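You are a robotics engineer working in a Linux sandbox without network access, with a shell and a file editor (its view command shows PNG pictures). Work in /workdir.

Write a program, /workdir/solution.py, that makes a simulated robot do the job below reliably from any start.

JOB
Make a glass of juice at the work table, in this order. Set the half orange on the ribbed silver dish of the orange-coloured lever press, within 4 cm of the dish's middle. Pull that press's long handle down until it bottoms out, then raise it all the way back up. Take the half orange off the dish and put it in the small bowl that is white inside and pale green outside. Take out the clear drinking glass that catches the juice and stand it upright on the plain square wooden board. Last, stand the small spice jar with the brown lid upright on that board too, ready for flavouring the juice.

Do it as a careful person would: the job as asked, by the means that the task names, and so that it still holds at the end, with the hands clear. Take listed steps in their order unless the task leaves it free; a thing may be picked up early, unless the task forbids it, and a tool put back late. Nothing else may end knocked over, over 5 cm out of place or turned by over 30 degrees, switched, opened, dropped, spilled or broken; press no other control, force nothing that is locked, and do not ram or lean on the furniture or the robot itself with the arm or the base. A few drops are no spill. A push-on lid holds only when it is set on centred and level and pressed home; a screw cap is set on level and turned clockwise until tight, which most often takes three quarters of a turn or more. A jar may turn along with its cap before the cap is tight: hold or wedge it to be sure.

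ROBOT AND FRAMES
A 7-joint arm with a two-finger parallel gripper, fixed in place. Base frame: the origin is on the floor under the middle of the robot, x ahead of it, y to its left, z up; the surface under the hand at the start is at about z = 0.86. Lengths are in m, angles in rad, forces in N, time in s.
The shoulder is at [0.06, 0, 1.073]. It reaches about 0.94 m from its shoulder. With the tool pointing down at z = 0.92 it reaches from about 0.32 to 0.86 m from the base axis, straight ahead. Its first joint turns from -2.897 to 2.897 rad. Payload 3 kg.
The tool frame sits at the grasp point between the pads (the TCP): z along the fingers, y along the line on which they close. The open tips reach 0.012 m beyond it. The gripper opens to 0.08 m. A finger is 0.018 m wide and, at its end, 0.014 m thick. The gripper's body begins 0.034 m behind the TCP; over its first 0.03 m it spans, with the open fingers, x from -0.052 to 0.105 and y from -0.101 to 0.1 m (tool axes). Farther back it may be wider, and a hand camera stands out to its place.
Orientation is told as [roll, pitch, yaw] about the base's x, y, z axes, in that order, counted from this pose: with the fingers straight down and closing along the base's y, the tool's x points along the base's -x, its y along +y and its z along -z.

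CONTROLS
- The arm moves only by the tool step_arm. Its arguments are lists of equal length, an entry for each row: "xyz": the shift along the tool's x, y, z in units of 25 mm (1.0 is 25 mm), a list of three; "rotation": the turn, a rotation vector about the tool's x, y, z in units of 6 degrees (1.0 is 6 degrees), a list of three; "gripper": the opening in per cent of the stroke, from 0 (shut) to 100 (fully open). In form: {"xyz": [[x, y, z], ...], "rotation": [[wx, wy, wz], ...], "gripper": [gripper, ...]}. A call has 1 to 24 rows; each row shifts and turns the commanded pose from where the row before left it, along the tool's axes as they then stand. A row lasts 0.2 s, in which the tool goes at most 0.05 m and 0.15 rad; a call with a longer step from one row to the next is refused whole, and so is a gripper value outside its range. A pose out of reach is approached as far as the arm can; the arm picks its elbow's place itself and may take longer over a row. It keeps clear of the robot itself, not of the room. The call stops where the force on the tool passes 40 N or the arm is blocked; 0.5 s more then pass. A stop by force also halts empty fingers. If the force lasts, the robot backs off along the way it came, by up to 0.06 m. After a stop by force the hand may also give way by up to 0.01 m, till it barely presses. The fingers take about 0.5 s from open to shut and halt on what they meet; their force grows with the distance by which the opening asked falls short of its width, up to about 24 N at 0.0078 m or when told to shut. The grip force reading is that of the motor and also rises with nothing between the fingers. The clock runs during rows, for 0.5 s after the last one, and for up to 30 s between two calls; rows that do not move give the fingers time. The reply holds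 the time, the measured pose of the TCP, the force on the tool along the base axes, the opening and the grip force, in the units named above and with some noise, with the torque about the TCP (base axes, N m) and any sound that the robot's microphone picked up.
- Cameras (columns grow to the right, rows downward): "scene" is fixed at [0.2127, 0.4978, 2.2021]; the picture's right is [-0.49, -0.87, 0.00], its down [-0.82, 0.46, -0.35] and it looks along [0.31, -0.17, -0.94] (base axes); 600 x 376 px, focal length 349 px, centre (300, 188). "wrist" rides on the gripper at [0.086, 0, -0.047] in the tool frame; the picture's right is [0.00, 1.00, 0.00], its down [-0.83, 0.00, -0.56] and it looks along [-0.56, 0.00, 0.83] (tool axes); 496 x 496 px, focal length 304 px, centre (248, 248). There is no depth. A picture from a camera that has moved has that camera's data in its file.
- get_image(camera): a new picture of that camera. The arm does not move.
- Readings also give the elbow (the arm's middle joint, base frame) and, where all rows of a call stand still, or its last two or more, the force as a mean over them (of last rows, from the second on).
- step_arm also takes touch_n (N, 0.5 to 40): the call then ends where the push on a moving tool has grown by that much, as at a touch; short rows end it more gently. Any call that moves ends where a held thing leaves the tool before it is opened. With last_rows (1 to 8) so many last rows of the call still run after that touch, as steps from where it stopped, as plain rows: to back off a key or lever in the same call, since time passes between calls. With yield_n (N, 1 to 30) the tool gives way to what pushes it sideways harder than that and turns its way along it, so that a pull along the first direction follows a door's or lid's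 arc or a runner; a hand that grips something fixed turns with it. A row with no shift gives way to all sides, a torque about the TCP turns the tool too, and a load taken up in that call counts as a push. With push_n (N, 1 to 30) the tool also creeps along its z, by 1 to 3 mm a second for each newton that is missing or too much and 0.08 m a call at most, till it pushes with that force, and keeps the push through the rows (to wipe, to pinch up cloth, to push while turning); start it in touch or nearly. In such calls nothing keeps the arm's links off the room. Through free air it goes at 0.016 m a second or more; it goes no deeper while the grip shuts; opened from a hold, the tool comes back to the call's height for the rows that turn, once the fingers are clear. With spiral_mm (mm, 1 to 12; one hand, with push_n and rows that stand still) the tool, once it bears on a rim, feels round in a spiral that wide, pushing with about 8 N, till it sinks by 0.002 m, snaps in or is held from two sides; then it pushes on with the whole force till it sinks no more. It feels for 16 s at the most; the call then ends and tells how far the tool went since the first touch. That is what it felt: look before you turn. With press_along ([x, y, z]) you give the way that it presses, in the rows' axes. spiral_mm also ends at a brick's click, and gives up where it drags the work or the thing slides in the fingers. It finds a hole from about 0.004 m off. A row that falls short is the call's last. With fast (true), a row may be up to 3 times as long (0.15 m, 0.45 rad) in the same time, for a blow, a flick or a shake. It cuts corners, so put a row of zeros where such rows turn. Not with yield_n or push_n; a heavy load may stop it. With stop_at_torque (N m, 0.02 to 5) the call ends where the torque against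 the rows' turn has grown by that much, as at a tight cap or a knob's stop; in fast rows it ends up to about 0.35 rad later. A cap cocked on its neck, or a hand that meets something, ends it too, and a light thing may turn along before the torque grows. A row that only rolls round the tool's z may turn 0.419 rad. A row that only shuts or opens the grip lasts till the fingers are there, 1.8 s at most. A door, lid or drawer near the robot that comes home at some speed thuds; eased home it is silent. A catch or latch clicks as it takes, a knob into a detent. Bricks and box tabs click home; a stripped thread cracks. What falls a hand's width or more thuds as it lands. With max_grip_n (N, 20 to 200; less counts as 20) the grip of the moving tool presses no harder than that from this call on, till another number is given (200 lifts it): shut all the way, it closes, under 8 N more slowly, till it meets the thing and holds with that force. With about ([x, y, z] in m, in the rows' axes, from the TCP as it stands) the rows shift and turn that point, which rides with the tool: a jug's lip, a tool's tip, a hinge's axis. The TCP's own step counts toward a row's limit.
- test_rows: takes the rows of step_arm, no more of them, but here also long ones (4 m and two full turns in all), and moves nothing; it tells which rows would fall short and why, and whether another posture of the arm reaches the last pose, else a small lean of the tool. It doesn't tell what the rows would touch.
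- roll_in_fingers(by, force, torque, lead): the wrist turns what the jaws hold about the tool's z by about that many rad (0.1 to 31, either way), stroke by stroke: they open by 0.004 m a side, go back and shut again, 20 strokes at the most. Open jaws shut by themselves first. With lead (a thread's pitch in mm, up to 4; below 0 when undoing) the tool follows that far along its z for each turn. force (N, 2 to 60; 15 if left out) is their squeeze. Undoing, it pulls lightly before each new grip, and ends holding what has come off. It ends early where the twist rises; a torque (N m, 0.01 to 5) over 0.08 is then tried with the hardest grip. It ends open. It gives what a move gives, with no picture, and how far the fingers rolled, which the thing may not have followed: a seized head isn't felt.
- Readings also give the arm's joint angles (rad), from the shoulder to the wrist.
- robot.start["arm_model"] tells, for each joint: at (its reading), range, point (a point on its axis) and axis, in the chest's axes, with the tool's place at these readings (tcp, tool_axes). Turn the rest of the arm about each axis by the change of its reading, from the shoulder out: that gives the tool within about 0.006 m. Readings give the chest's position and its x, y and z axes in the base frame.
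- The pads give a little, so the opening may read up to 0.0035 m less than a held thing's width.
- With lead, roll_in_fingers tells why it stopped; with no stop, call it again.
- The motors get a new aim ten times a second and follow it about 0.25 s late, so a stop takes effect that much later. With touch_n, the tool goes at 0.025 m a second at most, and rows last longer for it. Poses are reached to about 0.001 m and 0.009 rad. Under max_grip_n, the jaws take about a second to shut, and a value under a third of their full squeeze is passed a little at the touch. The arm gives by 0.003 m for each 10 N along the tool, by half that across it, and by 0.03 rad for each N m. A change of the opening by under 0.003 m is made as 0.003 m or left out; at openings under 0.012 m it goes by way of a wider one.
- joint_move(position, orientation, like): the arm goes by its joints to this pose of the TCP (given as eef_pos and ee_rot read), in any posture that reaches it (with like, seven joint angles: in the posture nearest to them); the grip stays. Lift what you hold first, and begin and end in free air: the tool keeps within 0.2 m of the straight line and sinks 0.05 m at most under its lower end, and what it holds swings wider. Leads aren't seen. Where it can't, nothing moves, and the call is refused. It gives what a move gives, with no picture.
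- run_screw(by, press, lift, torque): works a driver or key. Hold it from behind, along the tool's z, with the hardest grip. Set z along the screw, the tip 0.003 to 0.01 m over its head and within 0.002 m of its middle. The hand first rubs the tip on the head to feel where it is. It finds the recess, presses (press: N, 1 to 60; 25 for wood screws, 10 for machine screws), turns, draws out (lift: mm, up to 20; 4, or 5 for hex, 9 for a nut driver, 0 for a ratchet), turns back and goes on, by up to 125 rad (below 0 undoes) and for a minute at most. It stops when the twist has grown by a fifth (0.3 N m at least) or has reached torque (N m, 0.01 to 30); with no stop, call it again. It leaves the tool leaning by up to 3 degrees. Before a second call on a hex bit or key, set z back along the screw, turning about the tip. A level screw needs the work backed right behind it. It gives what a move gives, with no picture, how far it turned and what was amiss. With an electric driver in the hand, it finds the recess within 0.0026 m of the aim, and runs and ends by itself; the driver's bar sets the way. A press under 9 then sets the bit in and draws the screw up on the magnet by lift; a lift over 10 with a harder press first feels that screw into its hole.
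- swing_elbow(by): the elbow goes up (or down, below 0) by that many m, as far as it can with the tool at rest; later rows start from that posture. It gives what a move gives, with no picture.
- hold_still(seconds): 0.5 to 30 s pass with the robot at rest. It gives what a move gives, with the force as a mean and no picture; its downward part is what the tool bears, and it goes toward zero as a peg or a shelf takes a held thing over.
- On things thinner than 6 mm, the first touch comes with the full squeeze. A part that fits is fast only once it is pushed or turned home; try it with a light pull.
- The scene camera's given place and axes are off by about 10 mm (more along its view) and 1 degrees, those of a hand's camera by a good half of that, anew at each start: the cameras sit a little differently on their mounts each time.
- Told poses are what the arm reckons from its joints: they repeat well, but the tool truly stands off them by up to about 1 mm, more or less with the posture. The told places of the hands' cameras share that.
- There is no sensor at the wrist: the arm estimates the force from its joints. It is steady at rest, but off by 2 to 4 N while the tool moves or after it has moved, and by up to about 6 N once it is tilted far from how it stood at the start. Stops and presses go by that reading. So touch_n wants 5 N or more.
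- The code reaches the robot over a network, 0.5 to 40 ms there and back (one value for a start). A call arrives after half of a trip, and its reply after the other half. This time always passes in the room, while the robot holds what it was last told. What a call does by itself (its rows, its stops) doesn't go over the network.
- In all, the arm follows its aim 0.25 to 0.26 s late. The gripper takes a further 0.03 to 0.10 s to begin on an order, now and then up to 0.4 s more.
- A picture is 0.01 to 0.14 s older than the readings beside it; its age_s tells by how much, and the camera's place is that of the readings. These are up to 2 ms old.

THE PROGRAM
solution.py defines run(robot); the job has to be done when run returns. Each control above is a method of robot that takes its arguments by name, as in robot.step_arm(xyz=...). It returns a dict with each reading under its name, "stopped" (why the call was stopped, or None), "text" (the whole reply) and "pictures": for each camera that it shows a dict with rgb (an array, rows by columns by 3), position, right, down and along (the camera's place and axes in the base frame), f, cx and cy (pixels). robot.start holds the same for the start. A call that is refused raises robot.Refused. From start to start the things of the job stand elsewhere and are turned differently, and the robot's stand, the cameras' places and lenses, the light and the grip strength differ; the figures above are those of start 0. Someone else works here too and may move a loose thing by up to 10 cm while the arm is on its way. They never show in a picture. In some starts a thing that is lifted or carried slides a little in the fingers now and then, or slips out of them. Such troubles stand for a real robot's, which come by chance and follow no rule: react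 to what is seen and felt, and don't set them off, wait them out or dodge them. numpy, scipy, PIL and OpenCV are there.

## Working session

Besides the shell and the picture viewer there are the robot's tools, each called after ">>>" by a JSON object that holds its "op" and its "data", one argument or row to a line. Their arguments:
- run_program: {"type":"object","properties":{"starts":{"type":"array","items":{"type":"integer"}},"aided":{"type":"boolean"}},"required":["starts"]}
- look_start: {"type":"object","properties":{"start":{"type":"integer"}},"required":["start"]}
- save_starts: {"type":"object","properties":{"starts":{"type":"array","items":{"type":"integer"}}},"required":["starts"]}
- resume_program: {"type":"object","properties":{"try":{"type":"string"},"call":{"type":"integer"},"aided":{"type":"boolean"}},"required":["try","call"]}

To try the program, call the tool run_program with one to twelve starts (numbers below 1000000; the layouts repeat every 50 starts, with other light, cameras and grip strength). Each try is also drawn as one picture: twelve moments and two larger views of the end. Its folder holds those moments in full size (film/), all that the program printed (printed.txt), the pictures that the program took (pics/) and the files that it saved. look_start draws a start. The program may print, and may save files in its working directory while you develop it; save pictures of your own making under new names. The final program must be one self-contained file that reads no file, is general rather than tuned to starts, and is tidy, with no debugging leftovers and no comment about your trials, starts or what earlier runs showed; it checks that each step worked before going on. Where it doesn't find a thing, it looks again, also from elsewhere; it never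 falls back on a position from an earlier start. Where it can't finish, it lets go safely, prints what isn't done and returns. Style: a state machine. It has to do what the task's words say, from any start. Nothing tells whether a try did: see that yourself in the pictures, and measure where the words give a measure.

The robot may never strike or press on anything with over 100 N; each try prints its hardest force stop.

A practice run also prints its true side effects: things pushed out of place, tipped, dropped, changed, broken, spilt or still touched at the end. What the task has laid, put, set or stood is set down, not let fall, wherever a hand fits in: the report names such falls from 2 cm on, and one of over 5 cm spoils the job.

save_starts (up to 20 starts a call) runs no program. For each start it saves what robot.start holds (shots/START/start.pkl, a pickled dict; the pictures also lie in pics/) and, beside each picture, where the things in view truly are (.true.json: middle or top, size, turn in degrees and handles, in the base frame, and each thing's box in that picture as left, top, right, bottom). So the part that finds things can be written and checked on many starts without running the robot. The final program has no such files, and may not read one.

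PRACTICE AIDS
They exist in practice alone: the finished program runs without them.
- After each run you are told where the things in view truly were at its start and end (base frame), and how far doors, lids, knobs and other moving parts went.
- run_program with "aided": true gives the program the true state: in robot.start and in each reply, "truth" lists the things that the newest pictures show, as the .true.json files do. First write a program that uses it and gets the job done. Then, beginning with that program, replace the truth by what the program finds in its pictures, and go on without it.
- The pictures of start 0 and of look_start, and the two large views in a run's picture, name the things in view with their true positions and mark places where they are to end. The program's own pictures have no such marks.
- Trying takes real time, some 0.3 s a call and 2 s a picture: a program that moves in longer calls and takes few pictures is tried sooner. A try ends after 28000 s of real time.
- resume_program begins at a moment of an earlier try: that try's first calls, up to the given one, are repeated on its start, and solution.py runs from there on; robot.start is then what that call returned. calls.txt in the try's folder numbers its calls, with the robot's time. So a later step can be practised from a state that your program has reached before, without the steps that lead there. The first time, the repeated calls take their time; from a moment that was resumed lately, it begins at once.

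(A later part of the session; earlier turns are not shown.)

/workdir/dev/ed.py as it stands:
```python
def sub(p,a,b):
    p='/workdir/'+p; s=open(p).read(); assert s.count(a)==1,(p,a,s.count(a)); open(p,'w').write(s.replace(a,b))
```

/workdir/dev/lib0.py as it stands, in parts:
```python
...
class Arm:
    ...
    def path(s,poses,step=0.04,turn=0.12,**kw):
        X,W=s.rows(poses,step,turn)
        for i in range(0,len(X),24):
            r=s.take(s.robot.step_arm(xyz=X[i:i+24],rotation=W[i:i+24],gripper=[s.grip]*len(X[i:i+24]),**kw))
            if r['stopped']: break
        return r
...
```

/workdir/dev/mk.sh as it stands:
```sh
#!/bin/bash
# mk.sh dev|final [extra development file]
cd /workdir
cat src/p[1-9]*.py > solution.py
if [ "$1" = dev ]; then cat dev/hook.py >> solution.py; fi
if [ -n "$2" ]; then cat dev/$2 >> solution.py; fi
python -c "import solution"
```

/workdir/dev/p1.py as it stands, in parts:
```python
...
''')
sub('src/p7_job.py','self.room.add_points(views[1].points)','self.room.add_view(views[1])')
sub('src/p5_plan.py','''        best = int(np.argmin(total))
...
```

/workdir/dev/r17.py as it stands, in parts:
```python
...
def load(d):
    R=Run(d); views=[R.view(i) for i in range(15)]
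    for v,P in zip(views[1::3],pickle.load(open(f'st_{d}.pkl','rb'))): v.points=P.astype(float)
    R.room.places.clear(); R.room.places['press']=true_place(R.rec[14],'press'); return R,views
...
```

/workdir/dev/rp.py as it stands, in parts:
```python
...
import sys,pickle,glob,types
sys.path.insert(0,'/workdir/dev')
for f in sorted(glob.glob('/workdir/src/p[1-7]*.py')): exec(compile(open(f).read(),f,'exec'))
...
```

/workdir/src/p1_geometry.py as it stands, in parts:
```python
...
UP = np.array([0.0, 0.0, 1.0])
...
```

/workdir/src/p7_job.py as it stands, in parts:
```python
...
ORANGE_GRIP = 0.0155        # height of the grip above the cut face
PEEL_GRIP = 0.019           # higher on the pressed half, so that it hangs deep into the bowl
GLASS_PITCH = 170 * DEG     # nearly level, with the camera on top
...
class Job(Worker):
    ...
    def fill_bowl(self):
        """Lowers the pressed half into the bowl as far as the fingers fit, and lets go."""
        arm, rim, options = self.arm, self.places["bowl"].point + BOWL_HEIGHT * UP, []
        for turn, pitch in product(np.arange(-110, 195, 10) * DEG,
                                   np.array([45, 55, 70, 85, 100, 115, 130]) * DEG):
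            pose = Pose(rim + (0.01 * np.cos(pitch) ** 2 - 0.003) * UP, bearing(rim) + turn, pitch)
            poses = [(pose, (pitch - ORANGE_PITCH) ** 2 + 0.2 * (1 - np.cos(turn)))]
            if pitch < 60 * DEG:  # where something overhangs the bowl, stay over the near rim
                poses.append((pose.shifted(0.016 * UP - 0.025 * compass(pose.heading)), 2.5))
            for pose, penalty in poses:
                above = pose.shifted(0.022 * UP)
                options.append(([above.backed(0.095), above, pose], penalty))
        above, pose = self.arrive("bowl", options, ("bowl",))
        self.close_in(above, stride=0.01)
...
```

>>> {"op": "run_program", "data": {
  "starts": [53,55,57,58,60,61,62,63,65,66,68,69],
  "aided": true
}}

```text
start 53: the program ran to its end; ended at 273 s after 158 calls; force stops 0; side effects: none; picture: runs/038_start53/film.png
truly, at the start (base frame, m): orange half middle [0.488, 0.192, 0.878], turned -93.0 degrees; citrus press dish top [0.655, 0.33, 1.029], turned -90.0 degrees; citrus press lever middle [0.776, 0.33, 1.212], turned to -0.0 degrees (shut 0.0, open 106.0); muesli bowl middle [0.852, 0.214, 0.89], turned -18.0 degrees; juice glass middle [0.655, 0.33, 0.924], turned 90.0 degrees; fruit board top [0.43, 0.632, 0.871], turned -178.0 degrees; spice jar middle [0.427, -0.17, 0.903], turned -141.0 degrees
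truly, at the end (base frame, m): orange half middle [0.857, 0.215, 0.9], turned -106.0 degrees; citrus press dish top [0.655, 0.33, 1.029], turned -90.0 degrees; citrus press lever middle [0.777, 0.33, 1.212], turned to -0.0 degrees (shut 0.0, open 106.0); muesli bowl middle [0.852, 0.214, 0.89], turned -18.0 degrees; juice glass middle [0.427, 0.679, 0.92], turned 149.0 degrees; fruit board top [0.43, 0.632, 0.871], turned -177.0 degrees; spice jar middle [0.461, 0.591, 0.915], turned -41.0 degrees; lid middle [0.461, 0.591, 0.954], turned -41.0 degrees; fruit board middle [0.43, 0.632, 0.866], turned -177.0 degrees; walnut middle [0.628, 0.546, 0.881], turned 90.0 degrees; walnut middle [0.634, 0.594, 0.88], turned 91.0 degrees; walnut middle [0.628, 0.634, 0.88], turned 90.0 degrees; nut tray middle [0.65, 0.59, 0.87], turned 90.0 degrees; walnut middle [0.664, 0.544, 0.877], turned 98.0 degrees; walnut middle [0.673, 0.59, 0.881], turned 90.0 degrees
truly, parts that move: citrus press lever turns from 0 (shut) to 106 (open) degrees: -0 at the start, -0 to 96.7 on the way, -0 at the end; oat flaker crank turns from 0 (shut) to 360 (open) degrees: 0 at the start, 0 to 0 on the way, 0 at the end; churn crank turns from 0 (shut) to 360 (open) degrees: -0 at the start, -0 to -0 on the way, -0 at the end; nutcracker lever turns from 0 (shut) to 106 (open) degrees: -0 at the start, -0 to -0 on the way, -0 at the end; churn paddle turns from 0 (shut) to 360 (open) degrees: -0 at the start, -0 to -0 on the way, -0 at the end
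   23 fill_bowl watch bowl 0.79 8

start 55: the program ran to its end; ended at 272 s after 156 calls; force stops 0; side effects: none; picture: runs/038_start55/film.png
truly, at the start (base frame, m): orange half middle [0.312, 0.196, 0.878], turned -95.0 degrees; citrus press dish top [0.605, 0.28, 1.029], turned -90.0 degrees; citrus press lever middle [0.726, 0.28, 1.212], turned to -0.0 degrees (shut 0.0, open 106.0); muesli bowl middle [0.758, 0.05, 0.89], turned -89.0 degrees; juice glass middle [0.605, 0.28, 0.924], turned 90.0 degrees; fruit board top [0.354, 0.601, 0.871], turned 178.0 degrees; spice jar middle [0.542, -0.129, 0.903], turned -24.0 degrees
truly, at the end (base frame, m): orange half middle [0.761, 0.049, 0.9], turned -82.0 degrees; citrus press dish top [0.606, 0.283, 1.029], turned -90.0 degrees; citrus press lever middle [0.727, 0.282, 1.212], turned to -0.0 degrees (shut 0.0, open 106.0); muesli bowl middle [0.759, 0.051, 0.89], turned -89.0 degrees; juice glass middle [0.387, 0.654, 0.92], turned 160.0 degrees; fruit board top [0.354, 0.601, 0.871], turned 178.0 degrees; spice jar middle [0.35, 0.553, 0.915], turned 23.0 degrees; lid middle [0.35, 0.553, 0.954], turned 23.0 degrees; walnut middle [0.578, 0.496, 0.881], turned 90.0 degrees; walnut middle [0.584, 0.544, 0.88], turned 91.0 degrees; walnut middle [0.614, 0.494, 0.877], turned 98.0 degrees; citrus press middle [0.551, 0.283, 0.976], turned -90.0 degrees; walnut middle [0.623, 0.54, 0.881], turned 90.0 degrees; walnut middle [0.578, 0.584, 0.88], turned 90.0 degrees; nut tray middle [0.6, 0.54, 0.87], turned 90.0 degrees; walnut middle [0.631, 0.578, 0.878], turned 80.0 degrees
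truly, parts that move: citrus press lever turns from 0 (shut) to 106 (open) degrees: -0 at the start, -0 to 96.4 on the way, -0 at the end; oat flaker crank turns from 0 (shut) to 360 (open) degrees: 0 at the start, 0 to 0 on the way, 0 at the end; churn crank turns from 0 (shut) to 360 (open) degrees: -0 at the start, -0 to -0 on the way, -0 at the end; nutcracker lever turns from 0 (shut) to 106 (open) degrees: -0 at the start, -0 to -0 on the way, -0 at the end; churn paddle turns from 0 (shut) to 360 (open) degrees: -0 at the start, -0 to -0 on the way, -0 at the end

start 57: the program ran to its end; ended at 306 s after 178 calls; force stops 0; side effects: none; picture: runs/038_start57/film.png
truly, at the start (base frame, m): orange half middle [0.321, 0.231, 0.878], turned -75.0 degrees; citrus press dish top [0.605, 0.28, 1.029], turned -90.0 degrees; citrus press lever middle [0.726, 0.28, 1.212], turned to -0.0 degrees (shut 0.0, open 106.0); muesli bowl middle [0.58, 0.002, 0.89], turned 40.0 degrees; juice glass middle [0.605, 0.28, 0.924], turned 90.0 degrees; fruit board top [0.364, 0.676, 0.871], turned -119.0 degrees; spice jar middle [0.349, -0.153, 0.903], turned -122.0 degrees
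truly, at the end (base frame, m): orange half middle [0.579, 0.002, 0.9], turned -92.0 degrees; citrus press dish top [0.606, 0.282, 1.029], turned -91.0 degrees; citrus press lever middle [0.727, 0.28, 1.212], turned to -0.0 degrees (shut 0.0, open 106.0); muesli bowl middle [0.58, 0.002, 0.89], turned 40.0 degrees; juice glass middle [0.382, 0.723, 0.92], turned 172.0 degrees; fruit board top [0.364, 0.676, 0.871], turned -119.0 degrees; spice jar middle [0.387, 0.638, 0.915], turned 123.0 degrees; lid middle [0.387, 0.638, 0.954], turned 123.0 degrees; fruit board middle [0.364, 0.676, 0.866], turned -119.0 degrees
truly, parts that move: citrus press lever turns from 0 (shut) to 106 (open) degrees: -0 at the start, -0 to 96.3 on the way, -0 at the end; oat flaker crank turns from 0 (shut) to 360 (open) degrees: 0 at the start, 0 to 0 on the way, 0 at the end; churn crank turns from 0 (shut) to 360 (open) degrees: -0 at the start, -0 to -0 on the way, -0 at the end; nutcracker lever turns from 0 (shut) to 106 (open) degrees: -0 at the start, -0 to -0 on the way, -0 at the end; churn paddle turns from 0 (shut) to 360 (open) degrees: -0 at the start, -0 to -0 on the way, -0 at the end
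   14 survey find board 1.45 11 
  stop take_jar 240.8 [ 0.35  -0.152  1.005] [ 0.9 -0.6 -1.3] 0.0 stopped in row 7: the held thing left the tool; th
take_jar: the jar has left the fingers
   35 search find jar 1.51 41 fallen
   36 take_jar see jar 1.49 39

start 58: the program ran to its end; ended at 267 s after 156 calls; force stops 0; side effects: none; picture: runs/038_start58/film.png
truly, at the start (base frame, m): orange half middle [0.295, 0.185, 0.878], turned 97.0 degrees; citrus press dish top [0.605, 0.28, 1.029], turned -90.0 degrees; citrus press lever middle [0.726, 0.28, 1.212], turned to -0.0 degrees (shut 0.0, open 106.0); muesli bowl middle [0.552, 0.073, 0.89], turned 99.0 degrees; juice glass middle [0.605, 0.28, 0.924], turned 90.0 degrees; fruit board top [0.376, 0.555, 0.871], turned -128.0 degrees; spice jar middle [0.389, 0.024, 0.903], turned 39.0 degrees
truly, at the end (base frame, m): orange half middle [0.549, 0.072, 0.9], turned 148.0 degrees; citrus press dish top [0.608, 0.283, 1.029], turned -93.0 degrees; citrus press lever middle [0.729, 0.278, 1.212], turned to -0.0 degrees (shut 0.0, open 106.0); muesli bowl middle [0.552, 0.071, 0.89], turned 99.0 degrees; juice glass middle [0.397, 0.607, 0.92], turned 140.0 degrees; fruit board top [0.376, 0.555, 0.871], turned -128.0 degrees; spice jar middle [0.378, 0.519, 0.915], turned 79.0 degrees; lid middle [0.378, 0.519, 0.954], turned 79.0 degrees; walnut middle [0.583, 0.545, 0.88], turned 91.0 degrees; fruit board middle [0.376, 0.555, 0.866], turned -128.0 degrees; walnut middle [0.578, 0.496, 0.881], turned 90.0 degrees; walnut middle [0.578, 0.584, 0.88], turned 90.0 degrees; walnut middle [0.623, 0.54, 0.881], turned 90.0 degrees; walnut middle [0.614, 0.494, 0.877], turned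 98.0 degrees; nut tray middle [0.6, 0.54, 0.87], turned 90.0 degrees; walnut middle [0.631, 0.578, 0.878], turned 80.0 degrees
truly, parts that move: citrus press lever turns from 0 (shut) to 106 (open) degrees: -0 at the start, -0 to 96.5 on the way, -0 at the end; oat flaker crank turns from 0 (shut) to 360 (open) degrees: 0 at the start, 0 to 0 on the way, 0 at the end; churn crank turns from 0 (shut) to 360 (open) degrees: -0 at the start, -0 to -0 on the way, -0 at the end; nutcracker lever turns from 0 (shut) to 106 (open) degrees: -0 at the start, -0 to -0 on the way, -0 at the end; churn paddle turns from 0 (shut) to 360 (open) degrees: -0 at the start, -0 to -0 on the way, -0 at the end
   29 stand_glass see board 1.53 12

start 60: the program ran to its end; ended at 271 s after 156 calls; force stops 0; side effects: none; picture: runs/038_start60/film.png
truly, at the start (base frame, m): orange half middle [0.336, 0.112, 0.878], turned 82.0 degrees; citrus press dish top [0.605, 0.28, 1.029], turned -90.0 degrees; citrus press lever middle [0.726, 0.28, 1.212], turned to -0.0 degrees (shut 0.0, open 106.0); muesli bowl middle [0.63, 0.0, 0.89], turned 150.0 degrees; juice glass middle [0.605, 0.28, 0.924], turned 90.0 degrees; fruit board top [0.376, 0.538, 0.871], turned 2.0 degrees; spice jar middle [0.53, -0.198, 0.903], turned 124.0 degrees
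truly, at the end (base frame, m): orange half middle [0.629, -0.001, 0.9], turned 139.0 degrees; citrus press dish top [0.605, 0.28, 1.029], turned -90.0 degrees; citrus press lever middle [0.727, 0.28, 1.212], turned to -0.0 degrees (shut 0.0, open 106.0); muesli bowl middle [0.63, -0.001, 0.89], turned 150.0 degrees; juice glass middle [0.395, 0.577, 0.92], turned 159.0 degrees; fruit board top [0.376, 0.538, 0.871], turned 2.0 degrees; spice jar middle [0.37, 0.49, 0.915], turned -170.0 degrees; lid middle [0.37, 0.49, 0.954], turned -170.0 degrees; fruit board middle [0.376, 0.538, 0.866], turned 2.0 degrees; walnut middle [0.578, 0.496, 0.881], turned 90.0 degrees; walnut middle [0.584, 0.544, 0.88], turned 91.0 degrees; walnut middle [0.578, 0.584, 0.88], turned 90.0 degrees; walnut middle [0.614, 0.494, 0.877], turned 98.0 degrees; walnut middle [0.623, 0.54, 0.881], turned 90.0 degrees; nut tray middle [0.6, 0.54, 0.87], turned 90.0 degrees; walnut middle [0.631, 0.578, 0.878], turned 80.0 degrees
truly, parts that move: citrus press lever turns from 0 (shut) to 106 (open) degrees: -0 at the start, -0 to 96.4 on the way, -0 at the end; oat flaker crank turns from 0 (shut) to 360 (open) degrees: 0 at the start, 0 to 0 on the way, 0 at the end; churn crank turns from 0 (shut) to 360 (open) degrees: -0 at the start, -0 to -0 on the way, -0 at the end; nutcracker lever turns from 0 (shut) to 106 (open) degrees: -0 at the start, -0 to -0 on the way, -0 at the end; churn paddle turns from 0 (shut) to 360 (open) degrees: -0 at the start, -0 to -0 on the way, -0 at the end

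start 61: the program ran to its end; ended at 280 s after 156 calls; force stops 0; side effects: none; picture: runs/038_start61/film.png
truly, at the start (base frame, m): orange half middle [0.295, 0.203, 0.878], turned -25.0 degrees; citrus press dish top [0.605, 0.23, 1.029], turned -90.0 degrees; citrus press lever middle [0.726, 0.23, 1.212], turned to -0.0 degrees (shut 0.0, open 106.0); muesli bowl middle [0.796, 0.039, 0.89], turned 38.0 degrees; juice glass middle [0.605, 0.23, 0.924], turned 90.0 degrees; fruit board top [0.386, 0.645, 0.871], turned 75.0 degrees; spice jar middle [0.438, -0.064, 0.903], turned 85.0 degrees
truly, at the end (base frame, m): orange half middle [0.795, 0.04, 0.9], turned -1.0 degrees; citrus press dish top [0.604, 0.23, 1.029], turned -90.0 degrees; citrus press lever middle [0.725, 0.23, 1.212], turned to -0.0 degrees (shut 0.0, open 106.0); muesli bowl middle [0.796, 0.039, 0.89], turned 38.0 degrees; juice glass middle [0.403, 0.696, 0.92], turned 164.0 degrees; fruit board top [0.386, 0.645, 0.871], turned 75.0 degrees; spice jar middle [0.36, 0.613, 0.915], turned 173.0 degrees; lid middle [0.36, 0.613, 0.954], turned 173.0 degrees; fruit board middle [0.386, 0.645, 0.866], turned 75.0 degrees; walnut middle [0.578, 0.534, 0.88], turned 90.0 degrees; walnut middle [0.584, 0.494, 0.88], turned 91.0 degrees; walnut middle [0.578, 0.446, 0.881], turned 90.0 degrees
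truly, parts that move: citrus press lever turns from 0 (shut) to 106 (open) degrees: -0 at the start, -0 to 96.4 on the way, -0 at the end; oat flaker crank turns from 0 (shut) to 360 (open) degrees: 0 at the start, 0 to 0 on the way, 0 at the end; churn crank turns from 0 (shut) to 360 (open) degrees: -0 at the start, -0 to -0 on the way, -0 at the end; nutcracker lever turns from 0 (shut) to 106 (open) degrees: -0 at the start, -0 to -0 on the way, -0 at the end; churn paddle turns from 0 (shut) to 360 (open) degrees: -0 at the start, -0 to -0 on the way, -0 at the end
   29 stand_glass see board 1.68 9
   36 final_check see board 1.6 9

start 62: the program ran to its end; ended at 275 s after 157 calls; force stops 0; side effects: none; picture: runs/038_start62/film.png
truly, at the start (base frame, m): orange half middle [0.347, 0.31, 0.878], turned -145.0 degrees; citrus press dish top [0.655, 0.28, 1.029], turned -90.0 degrees; citrus press lever middle [0.776, 0.28, 1.212], turned to -0.0 degrees (shut 0.0, open 106.0); muesli bowl middle [0.676, -0.012, 0.89], turned -20.0 degrees; juice glass middle [0.655, 0.28, 0.924], turned 90.0 degrees; fruit board top [0.402, 0.514, 0.871], turned -88.0 degrees; spice jar middle [0.492, -0.003, 0.903], turned 25.0 degrees
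truly, at the end (base frame, m): orange half middle [0.676, -0.013, 0.9], turned -160.0 degrees; citrus press dish top [0.657, 0.283, 1.029], turned -91.0 degrees; citrus press lever middle [0.778, 0.28, 1.212], turned to -0.0 degrees (shut 0.0, open 106.0); muesli bowl middle [0.676, -0.013, 0.89], turned -21.0 degrees; juice glass middle [0.417, 0.55, 0.92], turned 157.0 degrees; fruit board top [0.402, 0.514, 0.871], turned -88.0 degrees; spice jar middle [0.394, 0.464, 0.915], turned 140.0 degrees; lid middle [0.394, 0.464, 0.954], turned 140.0 degrees; fruit board middle [0.402, 0.514, 0.866], turned -88.0 degrees; walnut middle [0.628, 0.496, 0.881], turned 90.0 degrees; walnut middle [0.634, 0.544, 0.88], turned 91.0 degrees; walnut middle [0.628, 0.584, 0.88], turned 90.0 degrees; walnut middle [0.664, 0.494, 0.877], turned 98.0 degrees; walnut middle [0.673, 0.54, 0.881], turned 90.0 degrees; citrus press middle [0.602, 0.284, 0.976], turned -91.0 degrees; nut tray middle [0.65, 0.54, 0.87], turned 90.0 degrees
truly, parts that move: citrus press lever turns from 0 (shut) to 106 (open) degrees: -0 at the start, -0 to 96.4 on the way, -0 at the end; churn crank turns from 0 (shut) to 360 (open) degrees: -0 at the start, -0 to -0 on the way, -0 at the end; oat flaker crank turns from 0 (shut) to 360 (open) degrees: 0 at the start, 0 to 0 on the way, 0 at the end; nutcracker lever turns from 0 (shut) to 106 (open) degrees: -0 at the start, -0 to -0 on the way, -0 at the end; churn paddle turns from 0 (shut) to 360 (open) degrees: -0 at the start, -0 to -0 on the way, -0 at the end
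   29 stand_glass see board 1.6 10

start 63: the program ran to its end; ended at 280 s after 159 calls; force stops 0; side effects: orange half was let fall 2 cm into its place; picture: runs/038_start63/film.png
truly, at the start (base frame, m): orange half middle [0.359, 0.099, 0.878], turned -36.0 degrees; citrus press dish top [0.605, 0.28, 1.029], turned -90.0 degrees; citrus press lever middle [0.726, 0.28, 1.212], turned to -0.0 degrees (shut 0.0, open 106.0); muesli bowl middle [0.795, 0.055, 0.89], turned -38.0 degrees; juice glass middle [0.605, 0.28, 0.924], turned 90.0 degrees; fruit board top [0.358, 0.708, 0.871], turned 142.0 degrees; spice jar middle [0.553, -0.074, 0.903], turned 4.0 degrees
truly, at the end (base frame, m): orange half middle [0.797, 0.054, 0.9], turned 11.0 degrees; citrus press dish top [0.605, 0.281, 1.029], turned -90.0 degrees; citrus press lever middle [0.727, 0.28, 1.212], turned to -0.0 degrees (shut 0.0, open 106.0); muesli bowl middle [0.795, 0.055, 0.89], turned -38.0 degrees; juice glass middle [0.369, 0.747, 0.92], turned 133.0 degrees; fruit board top [0.358, 0.708, 0.871], turned 142.0 degrees; spice jar middle [0.353, 0.657, 0.915], turned 79.0 degrees; lid middle [0.353, 0.657, 0.954], turned 79.0 degrees; fruit board middle [0.358, 0.708, 0.866], turned 142.0 degrees; walnut middle [0.578, 0.584, 0.88], turned 90.0 degrees; walnut middle [0.583, 0.545, 0.88], turned 91.0 degrees
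truly, parts that move: citrus press lever turns from 0 (shut) to 106 (open) degrees: -0 at the start, -0 to 96.4 on the way, -0 at the end; oat flaker crank turns from 0 (shut) to 360 (open) degrees: 0 at the start, 0 to 0 on the way, 0 at the end; churn crank turns from 0 (shut) to 360 (open) degrees: -0 at the start, -0 to -0 on the way, -0 at the end; nutcracker lever turns from 0 (shut) to 106 (open) degrees: -0 at the start, -0 to -0 on the way, -0 at the end; churn paddle turns from 0 (shut) to 360 (open) degrees: -0 at the start, -0 to -0 on the way, -0 at the end

start 65: the program ran to its end; ended at 269 s after 156 calls; force stops 0; side effects: none; picture: runs/038_start65/film.png
truly, at the start (base frame, m): orange half middle [0.297, 0.281, 0.878], turned -136.0 degrees; citrus press dish top [0.605, 0.28, 1.029], turned -90.0 degrees; citrus press lever middle [0.726, 0.28, 1.212], turned to -0.0 degrees (shut 0.0, open 106.0); muesli bowl middle [0.802, 0.077, 0.89], turned -164.0 degrees; juice glass middle [0.605, 0.28, 0.924], turned 90.0 degrees; fruit board top [0.39, 0.486, 0.871], turned 80.0 degrees; spice jar middle [0.591, -0.055, 0.903], turned -31.0 degrees
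truly, at the end (base frame, m): orange half middle [0.801, 0.076, 0.9], turned -106.0 degrees; citrus press dish top [0.606, 0.283, 1.029], turned -91.0 degrees; citrus press lever middle [0.728, 0.281, 1.212], turned to -0.0 degrees (shut 0.0, open 106.0); muesli bowl middle [0.802, 0.077, 0.89], turned -164.0 degrees; juice glass middle [0.41, 0.525, 0.92], turned 105.0 degrees; fruit board top [0.39, 0.486, 0.871], turned 80.0 degrees; spice jar middle [0.36, 0.444, 0.915], turned 2.0 degrees; lid middle [0.36, 0.444, 0.954], turned 2.0 degrees; fruit board middle [0.39, 0.486, 0.866], turned 80.0 degrees; citrus press middle [0.551, 0.284, 0.976], turned -91.0 degrees; walnut middle [0.578, 0.496, 0.881], turned 90.0 degrees; walnut middle [0.583, 0.545, 0.88], turned 91.0 degrees; walnut middle [0.614, 0.494, 0.877], turned 98.0 degrees; walnut middle [0.578, 0.584, 0.88], turned 90.0 degrees; walnut middle [0.623, 0.54, 0.881], turned 90.0 degrees; nut tray middle [0.6, 0.54, 0.87], turned 90.0 degrees
truly, parts that move: citrus press lever turns from 0 (shut) to 106 (open) degrees: -0 at the start, -0 to 96.5 on the way, -0 at the end; oat flaker crank turns from 0 (shut) to 360 (open) degrees: 0 at the start, 0 to 0 on the way, 0 at the end; churn crank turns from 0 (shut) to 360 (open) degrees: -0 at the start, -0 to -0 on the way, -0 at the end; nutcracker lever turns from 0 (shut) to 106 (open) degrees: -0 at the start, -0 to -0 on the way, -0 at the end; churn paddle turns from 0 (shut) to 360 (open) degrees: -0 at the start, -0 to -0 on the way, -0 at the end
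   14 survey find board 1.53 9

start 66: the program ran to its end; ended at 265 s after 157 calls; force stops 0; side effects: none; picture: runs/038_start66/film.png
truly, at the start (base frame, m): orange half middle [0.294, 0.248, 0.878], turned -112.0 degrees; citrus press dish top [0.605, 0.28, 1.029], turned -90.0 degrees; citrus press lever middle [0.726, 0.28, 1.212], turned to -0.0 degrees (shut 0.0, open 106.0); muesli bowl middle [0.694, 0.116, 0.89], turned 69.0 degrees; juice glass middle [0.605, 0.28, 0.924], turned 90.0 degrees; fruit board top [0.383, 0.591, 0.871], turned -6.0 degrees; spice jar middle [0.472, -0.007, 0.903], turned -120.0 degrees
truly, at the end (base frame, m): orange half middle [0.694, 0.115, 0.9], turned -51.0 degrees; citrus press dish top [0.605, 0.28, 1.029], turned -90.0 degrees; citrus press lever middle [0.727, 0.28, 1.212], turned to -0.0 degrees (shut 0.0, open 106.0); muesli bowl middle [0.695, 0.115, 0.89], turned 69.0 degrees; juice glass middle [0.414, 0.633, 0.92], turned 161.0 degrees; fruit board top [0.383, 0.591, 0.871], turned -6.0 degrees; spice jar middle [0.39, 0.543, 0.915], turned -72.0 degrees; lid middle [0.39, 0.543, 0.954], turned -72.0 degrees; walnut middle [0.578, 0.496, 0.881], turned 90.0 degrees; citrus press middle [0.55, 0.281, 0.976], turned -90.0 degrees; walnut middle [0.614, 0.494, 0.877], turned 98.0 degrees; walnut middle [0.584, 0.544, 0.88], turned 91.0 degrees; walnut middle [0.623, 0.54, 0.881], turned 90.0 degrees; nut tray middle [0.6, 0.54, 0.87], turned 90.0 degrees; walnut middle [0.578, 0.584, 0.88], turned 90.0 degrees; walnut middle [0.631, 0.578, 0.878], turned 80.0 degrees
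truly, parts that move: citrus press lever turns from 0 (shut) to 106 (open) degrees: -0 at the start, -0 to 96.5 on the way, -0 at the end; oat flaker crank turns from 0 (shut) to 360 (open) degrees: 0 at the start, 0 to 0 on the way, 0 at the end; churn crank turns from 0 (shut) to 360 (open) degrees: -0 at the start, -0 to -0 on the way, -0 at the end; nutcracker lever turns from 0 (shut) to 106 (open) degrees: -0 at the start, -0 to -0 on the way, -0 at the end; churn paddle turns from 0 (shut) to 360 (open) degrees: -0 at the start, -0 to -0 on the way, -0 at the end
   29 stand_glass see board 1.75 9

start 68: the program ran to its end; ended at 290 s after 178 calls; force stops 0; side effects: none; picture: runs/038_start68/film.png
truly, at the start (base frame, m): orange half middle [0.337, 0.176, 0.878], turned 91.0 degrees; citrus press dish top [0.605, 0.28, 1.029], turned -90.0 degrees; citrus press lever middle [0.726, 0.28, 1.212], turned to -0.0 degrees (shut 0.0, open 106.0); muesli bowl middle [0.646, 0.009, 0.89], turned -93.0 degrees; juice glass middle [0.605, 0.28, 0.924], turned 90.0 degrees; fruit board top [0.371, 0.513, 0.871], turned 53.0 degrees; spice jar middle [0.274, 0.018, 0.903], turned 31.0 degrees
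truly, at the end (base frame, m): orange half middle [0.646, 0.009, 0.9], turned 142.0 degrees; citrus press dish top [0.605, 0.28, 1.029], turned -90.0 degrees; citrus press lever middle [0.726, 0.28, 1.212], turned to -0.0 degrees (shut 0.0, open 106.0); muesli bowl middle [0.646, 0.008, 0.89], turned -93.0 degrees; juice glass middle [0.392, 0.551, 0.92], turned 139.0 degrees; fruit board top [0.371, 0.513, 0.871], turned 53.0 degrees; spice jar middle [0.365, 0.461, 0.915], turned -77.0 degrees; lid middle [0.365, 0.461, 0.954], turned -77.0 degrees; fruit board middle [0.371, 0.513, 0.866], turned 53.0 degrees; walnut middle [0.578, 0.496, 0.881], turned 90.0 degrees; walnut middle [0.583, 0.545, 0.88], turned 91.0 degrees; walnut middle [0.578, 0.584, 0.88], turned 90.0 degrees; walnut middle [0.614, 0.494, 0.877], turned 98.0 degrees; walnut middle [0.623, 0.54, 0.881], turned 90.0 degrees; nut tray middle [0.6, 0.54, 0.87], turned 90.0 degrees; citrus press middle [0.55, 0.28, 0.976], turned -90.0 degrees
truly, parts that move: citrus press lever turns from 0 (shut) to 106 (open) degrees: -0 at the start, -0 to 96.4 on the way, -0 at the end; oat flaker crank turns from 0 (shut) to 360 (open) degrees: 0 at the start, 0 to 0 on the way, 0 at the end; churn crank turns from 0 (shut) to 360 (open) degrees: -0 at the start, -0 to -0 on the way, -0 at the end; nutcracker lever turns from 0 (shut) to 106 (open) degrees: -0 at the start, -0 to -0 on the way, -0 at the end; churn paddle turns from 0 (shut) to 360 (open) degrees: -0 at the start, -0 to -0 on the way, -0 at the end
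  stop take_orange 60.6 [0.336 0.176 0.956] [ 0.7 -1.4  0.2] 0.0445 stopped in row 7: the held thing left the tool; th
take_orange: the orange has left the fingers
   19 search find orange 1.67 2 
   28 fill_bowl watch bowl 0.8 2

start 69: the program ran to its end; ended at 275 s after 168 calls; force stops 0; side effects: none; picture: runs/038_start69/film.png
truly, at the start (base frame, m): orange half middle [0.31, 0.21, 0.878], turned -56.0 degrees; citrus press dish top [0.605, 0.23, 1.029], turned -90.0 degrees; citrus press lever middle [0.726, 0.23, 1.212], turned to -0.0 degrees (shut 0.0, open 106.0); muesli bowl middle [0.579, -0.212, 0.89], turned 105.0 degrees; juice glass middle [0.605, 0.23, 0.924], turned 90.0 degrees; fruit board top [0.327, 0.475, 0.871], turned 174.0 degrees; spice jar middle [0.356, -0.017, 0.903], turned -152.0 degrees
truly, at the end (base frame, m): orange half middle [0.578, -0.212, 0.9], turned -35.0 degrees; citrus press dish top [0.605, 0.23, 1.029], turned -90.0 degrees; citrus press lever middle [0.726, 0.23, 1.212], turned to -0.0 degrees (shut 0.0, open 106.0); muesli bowl middle [0.578, -0.213, 0.89], turned 105.0 degrees; juice glass middle [0.32, 0.516, 0.92], turned 130.0 degrees; fruit board top [0.327, 0.475, 0.871], turned 175.0 degrees; spice jar middle [0.357, 0.429, 0.915], turned 106.0 degrees; lid middle [0.357, 0.429, 0.954], turned 106.0 degrees; fruit board middle [0.327, 0.475, 0.866], turned 175.0 degrees; walnut middle [0.578, 0.446, 0.881], turned 90.0 degrees; walnut middle [0.584, 0.494, 0.88], turned 91.0 degrees; walnut middle [0.578, 0.534, 0.88], turned 90.0 degrees; walnut middle [0.614, 0.444, 0.877], turned 98.0 degrees; walnut middle [0.623, 0.49, 0.881], turned 90.0 degrees; nut tray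 middle [0.6, 0.49, 0.87], turned 90.0 degrees; citrus press middle [0.55, 0.23, 0.976], turned -90.0 degrees
truly, parts that move: citrus press lever turns from 0 (shut) to 106 (open) degrees: -0 at the start, -0 to 96.4 on the way, -0 at the end; oat flaker crank turns from 0 (shut) to 360 (open) degrees: 0 at the start, 0 to 0 on the way, 0 at the end; churn crank turns from 0 (shut) to 360 (open) degrees: -0 at the start, -0 to -0 on the way, -0 at the end; nutcracker lever turns from 0 (shut) to 106 (open) degrees: -0 at the start, -0 to -0 on the way, -0 at the end
   15 take_orange see orange 0.0 35
take_orange: the orange is not where it was
   18 search find orange 1.64 1
```

```bash
cd /workdir && cat > dev/r40.py <<'E'
import pickle,sys,numpy as np
for d in sys.argv[1:]:
    L,N=pickle.load(open(d+'/log.pkl','rb'))[:2]
    plan=[n[3] for n in N if n[1]=='fill_bowl' and n[2]=='plan'][-1]
    rows=[(t,p,f,w,g,stop,tr['orange half'],tr['muesli bowl']) for t,st,p,f,w,g,stop,q,tr in L if st=='fill_bowl']
    k=int(np.argmin([r[1][2]+0.00001*i for i,r in enumerate(rows)]))
    held=[i for i,r in enumerate(rows) if r[4]>5 and r[1][2]<0.94]
    i=held[0]; r=rows[i]
    print(d[5:],plan,'tcp %.3f'%r[1][2],'orange z %.3f'%r[6][0][2],'tilt',r[6][1],'w %.4f'%r[3],'touch' if r[5] else '', 'off %.0f'%(1000*np.hypot(*(np.array(r[7][0])-r[1])[:2])),'then',[(round(x[6][0][2],3),round(x[3],4),int(np.linalg.norm(x[2]))) for x in rows[i+1:i+3]])
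E
python dev/r40.py runs/038_* runs/037_* runs/035_start{17,2,43}
```

```text
038_start53 (11, 45) tcp 0.923 orange z 0.922 tilt 25 w 0.0668  off 2 then [(0.9, 0.071, 1), (0.9, 0.065, 1)]
038_start55 (-32, 55) tcp 0.921 orange z 0.920 tilt 15 w 0.0673  off 2 then [(0.9, 0.0711, 0), (0.9, 0.0661, 1)]
038_start57 (-11, 70) tcp 0.920 orange z 0.920 tilt 0 w 0.0671  off 1 then [(0.9, 0.0699, 3), (0.9, 0.0655, 3)]
038_start58 (-11, 70) tcp 0.920 orange z 0.920 tilt 0 w 0.0666  off 2 then [(0.9, 0.07, 3), (0.9, 0.0641, 3)]
038_start60 (-11, 70) tcp 0.920 orange z 0.920 tilt 0 w 0.0670  off 1 then [(0.9, 0.0702, 2), (0.9, 0.0652, 1)]
038_start61 (-31, 70) tcp 0.919 orange z 0.918 tilt 0 w 0.0667  off 1 then [(0.9, 0.0699, 3), (0.9, 0.0658, 4)]
038_start62 (-11, 70) tcp 0.919 orange z 0.914 tilt 2 w 0.0655  off 1 then [(0.9, 0.0691, 0), (0.9, 0.0643, 0)]
038_start63 (-32, 55) tcp 0.921 orange z 0.921 tilt 15 w 0.0672  off 1 then [(0.9, 0.0705, 4), (0.9, 0.0654, 3)]
038_start65 (31, 70) tcp 0.920 orange z 0.920 tilt 1 w 0.0674  off 1 then [(0.9, 0.0703, 1), (0.9, 0.0643, 2)]
038_start66 (21, 70) tcp 0.920 orange z 0.913 tilt 0 w 0.0650  off 2 then [(0.9, 0.069, 2), (0.9, 0.064, 2)]
038_start68 (-11, 70) tcp 0.919 orange z 0.912 tilt 1 w 0.0646  off 4 then [(0.9, 0.0685, 0), (0.9, 0.0634, 0)]
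038_start69 (-21, 70) tcp 0.919 orange z 0.920 tilt 1 w 0.0670  off 1 then [(0.9, 0.0698, 2), (0.9, 0.0638, 1)]
037_start2 (42, 70) tcp 0.919 orange z 0.920 tilt 0 w 0.0672  off 1 then [(0.9, 0.0699, 2), (0.9, 0.0659, 3)]
037_start20 (44, 45) tcp 0.923 orange z 0.922 tilt 25 w 0.0666  off 3 then [(0.9, 0.0706, 2), (0.9, 0.0664, 1)]
037_start48 (-11, 70) tcp 0.920 orange z 0.919 tilt 0 w 0.0668  off 1 then [(0.899, 0.0699, 1), (0.899, 0.064, 1)]
037_start9 (21, 70) tcp 0.919 orange z 0.918 tilt 0 w 0.0670  off 2 then [(0.9, 0.0699, 4), (0.9, 0.0659, 3)]
035_start17  tcp 0.921 orange z 0.920 tilt 15 w 0.0664  off 1 then [(0.9, 0.0706, 2), (0.9, 0.0644, 2)]
035_start2  tcp 0.923 orange z 0.924 tilt 25 w 0.0670  off 3 then [(0.9, 0.071, 1), (0.9, 0.067, 1)]
035_start43  tcp 0.937 orange z 0.935 tilt 8 w 0.0664  off 26 then [(0.901, 0.0704, 2), (0.901, 0.0664, 2)]
```

```bash
cd /workdir && cat > /tmp/e.py <<'E'
import sys; sys.path.insert(0,'/workdir/dev')
from ed import sub
sub('src/p7_job.py','(0.01 * np.cos(pitch) ** 2 - 0.003) * UP','(0.013 * np.cos(pitch) ** 2 - 0.0055) * UP')
sub('src/p7_job.py','PEEL_GRIP = 0.019 ','PEEL_GRIP = 0.020 ')
E
python /tmp/e.py && bash dev/mk.sh dev
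```

```text
(no output)
```

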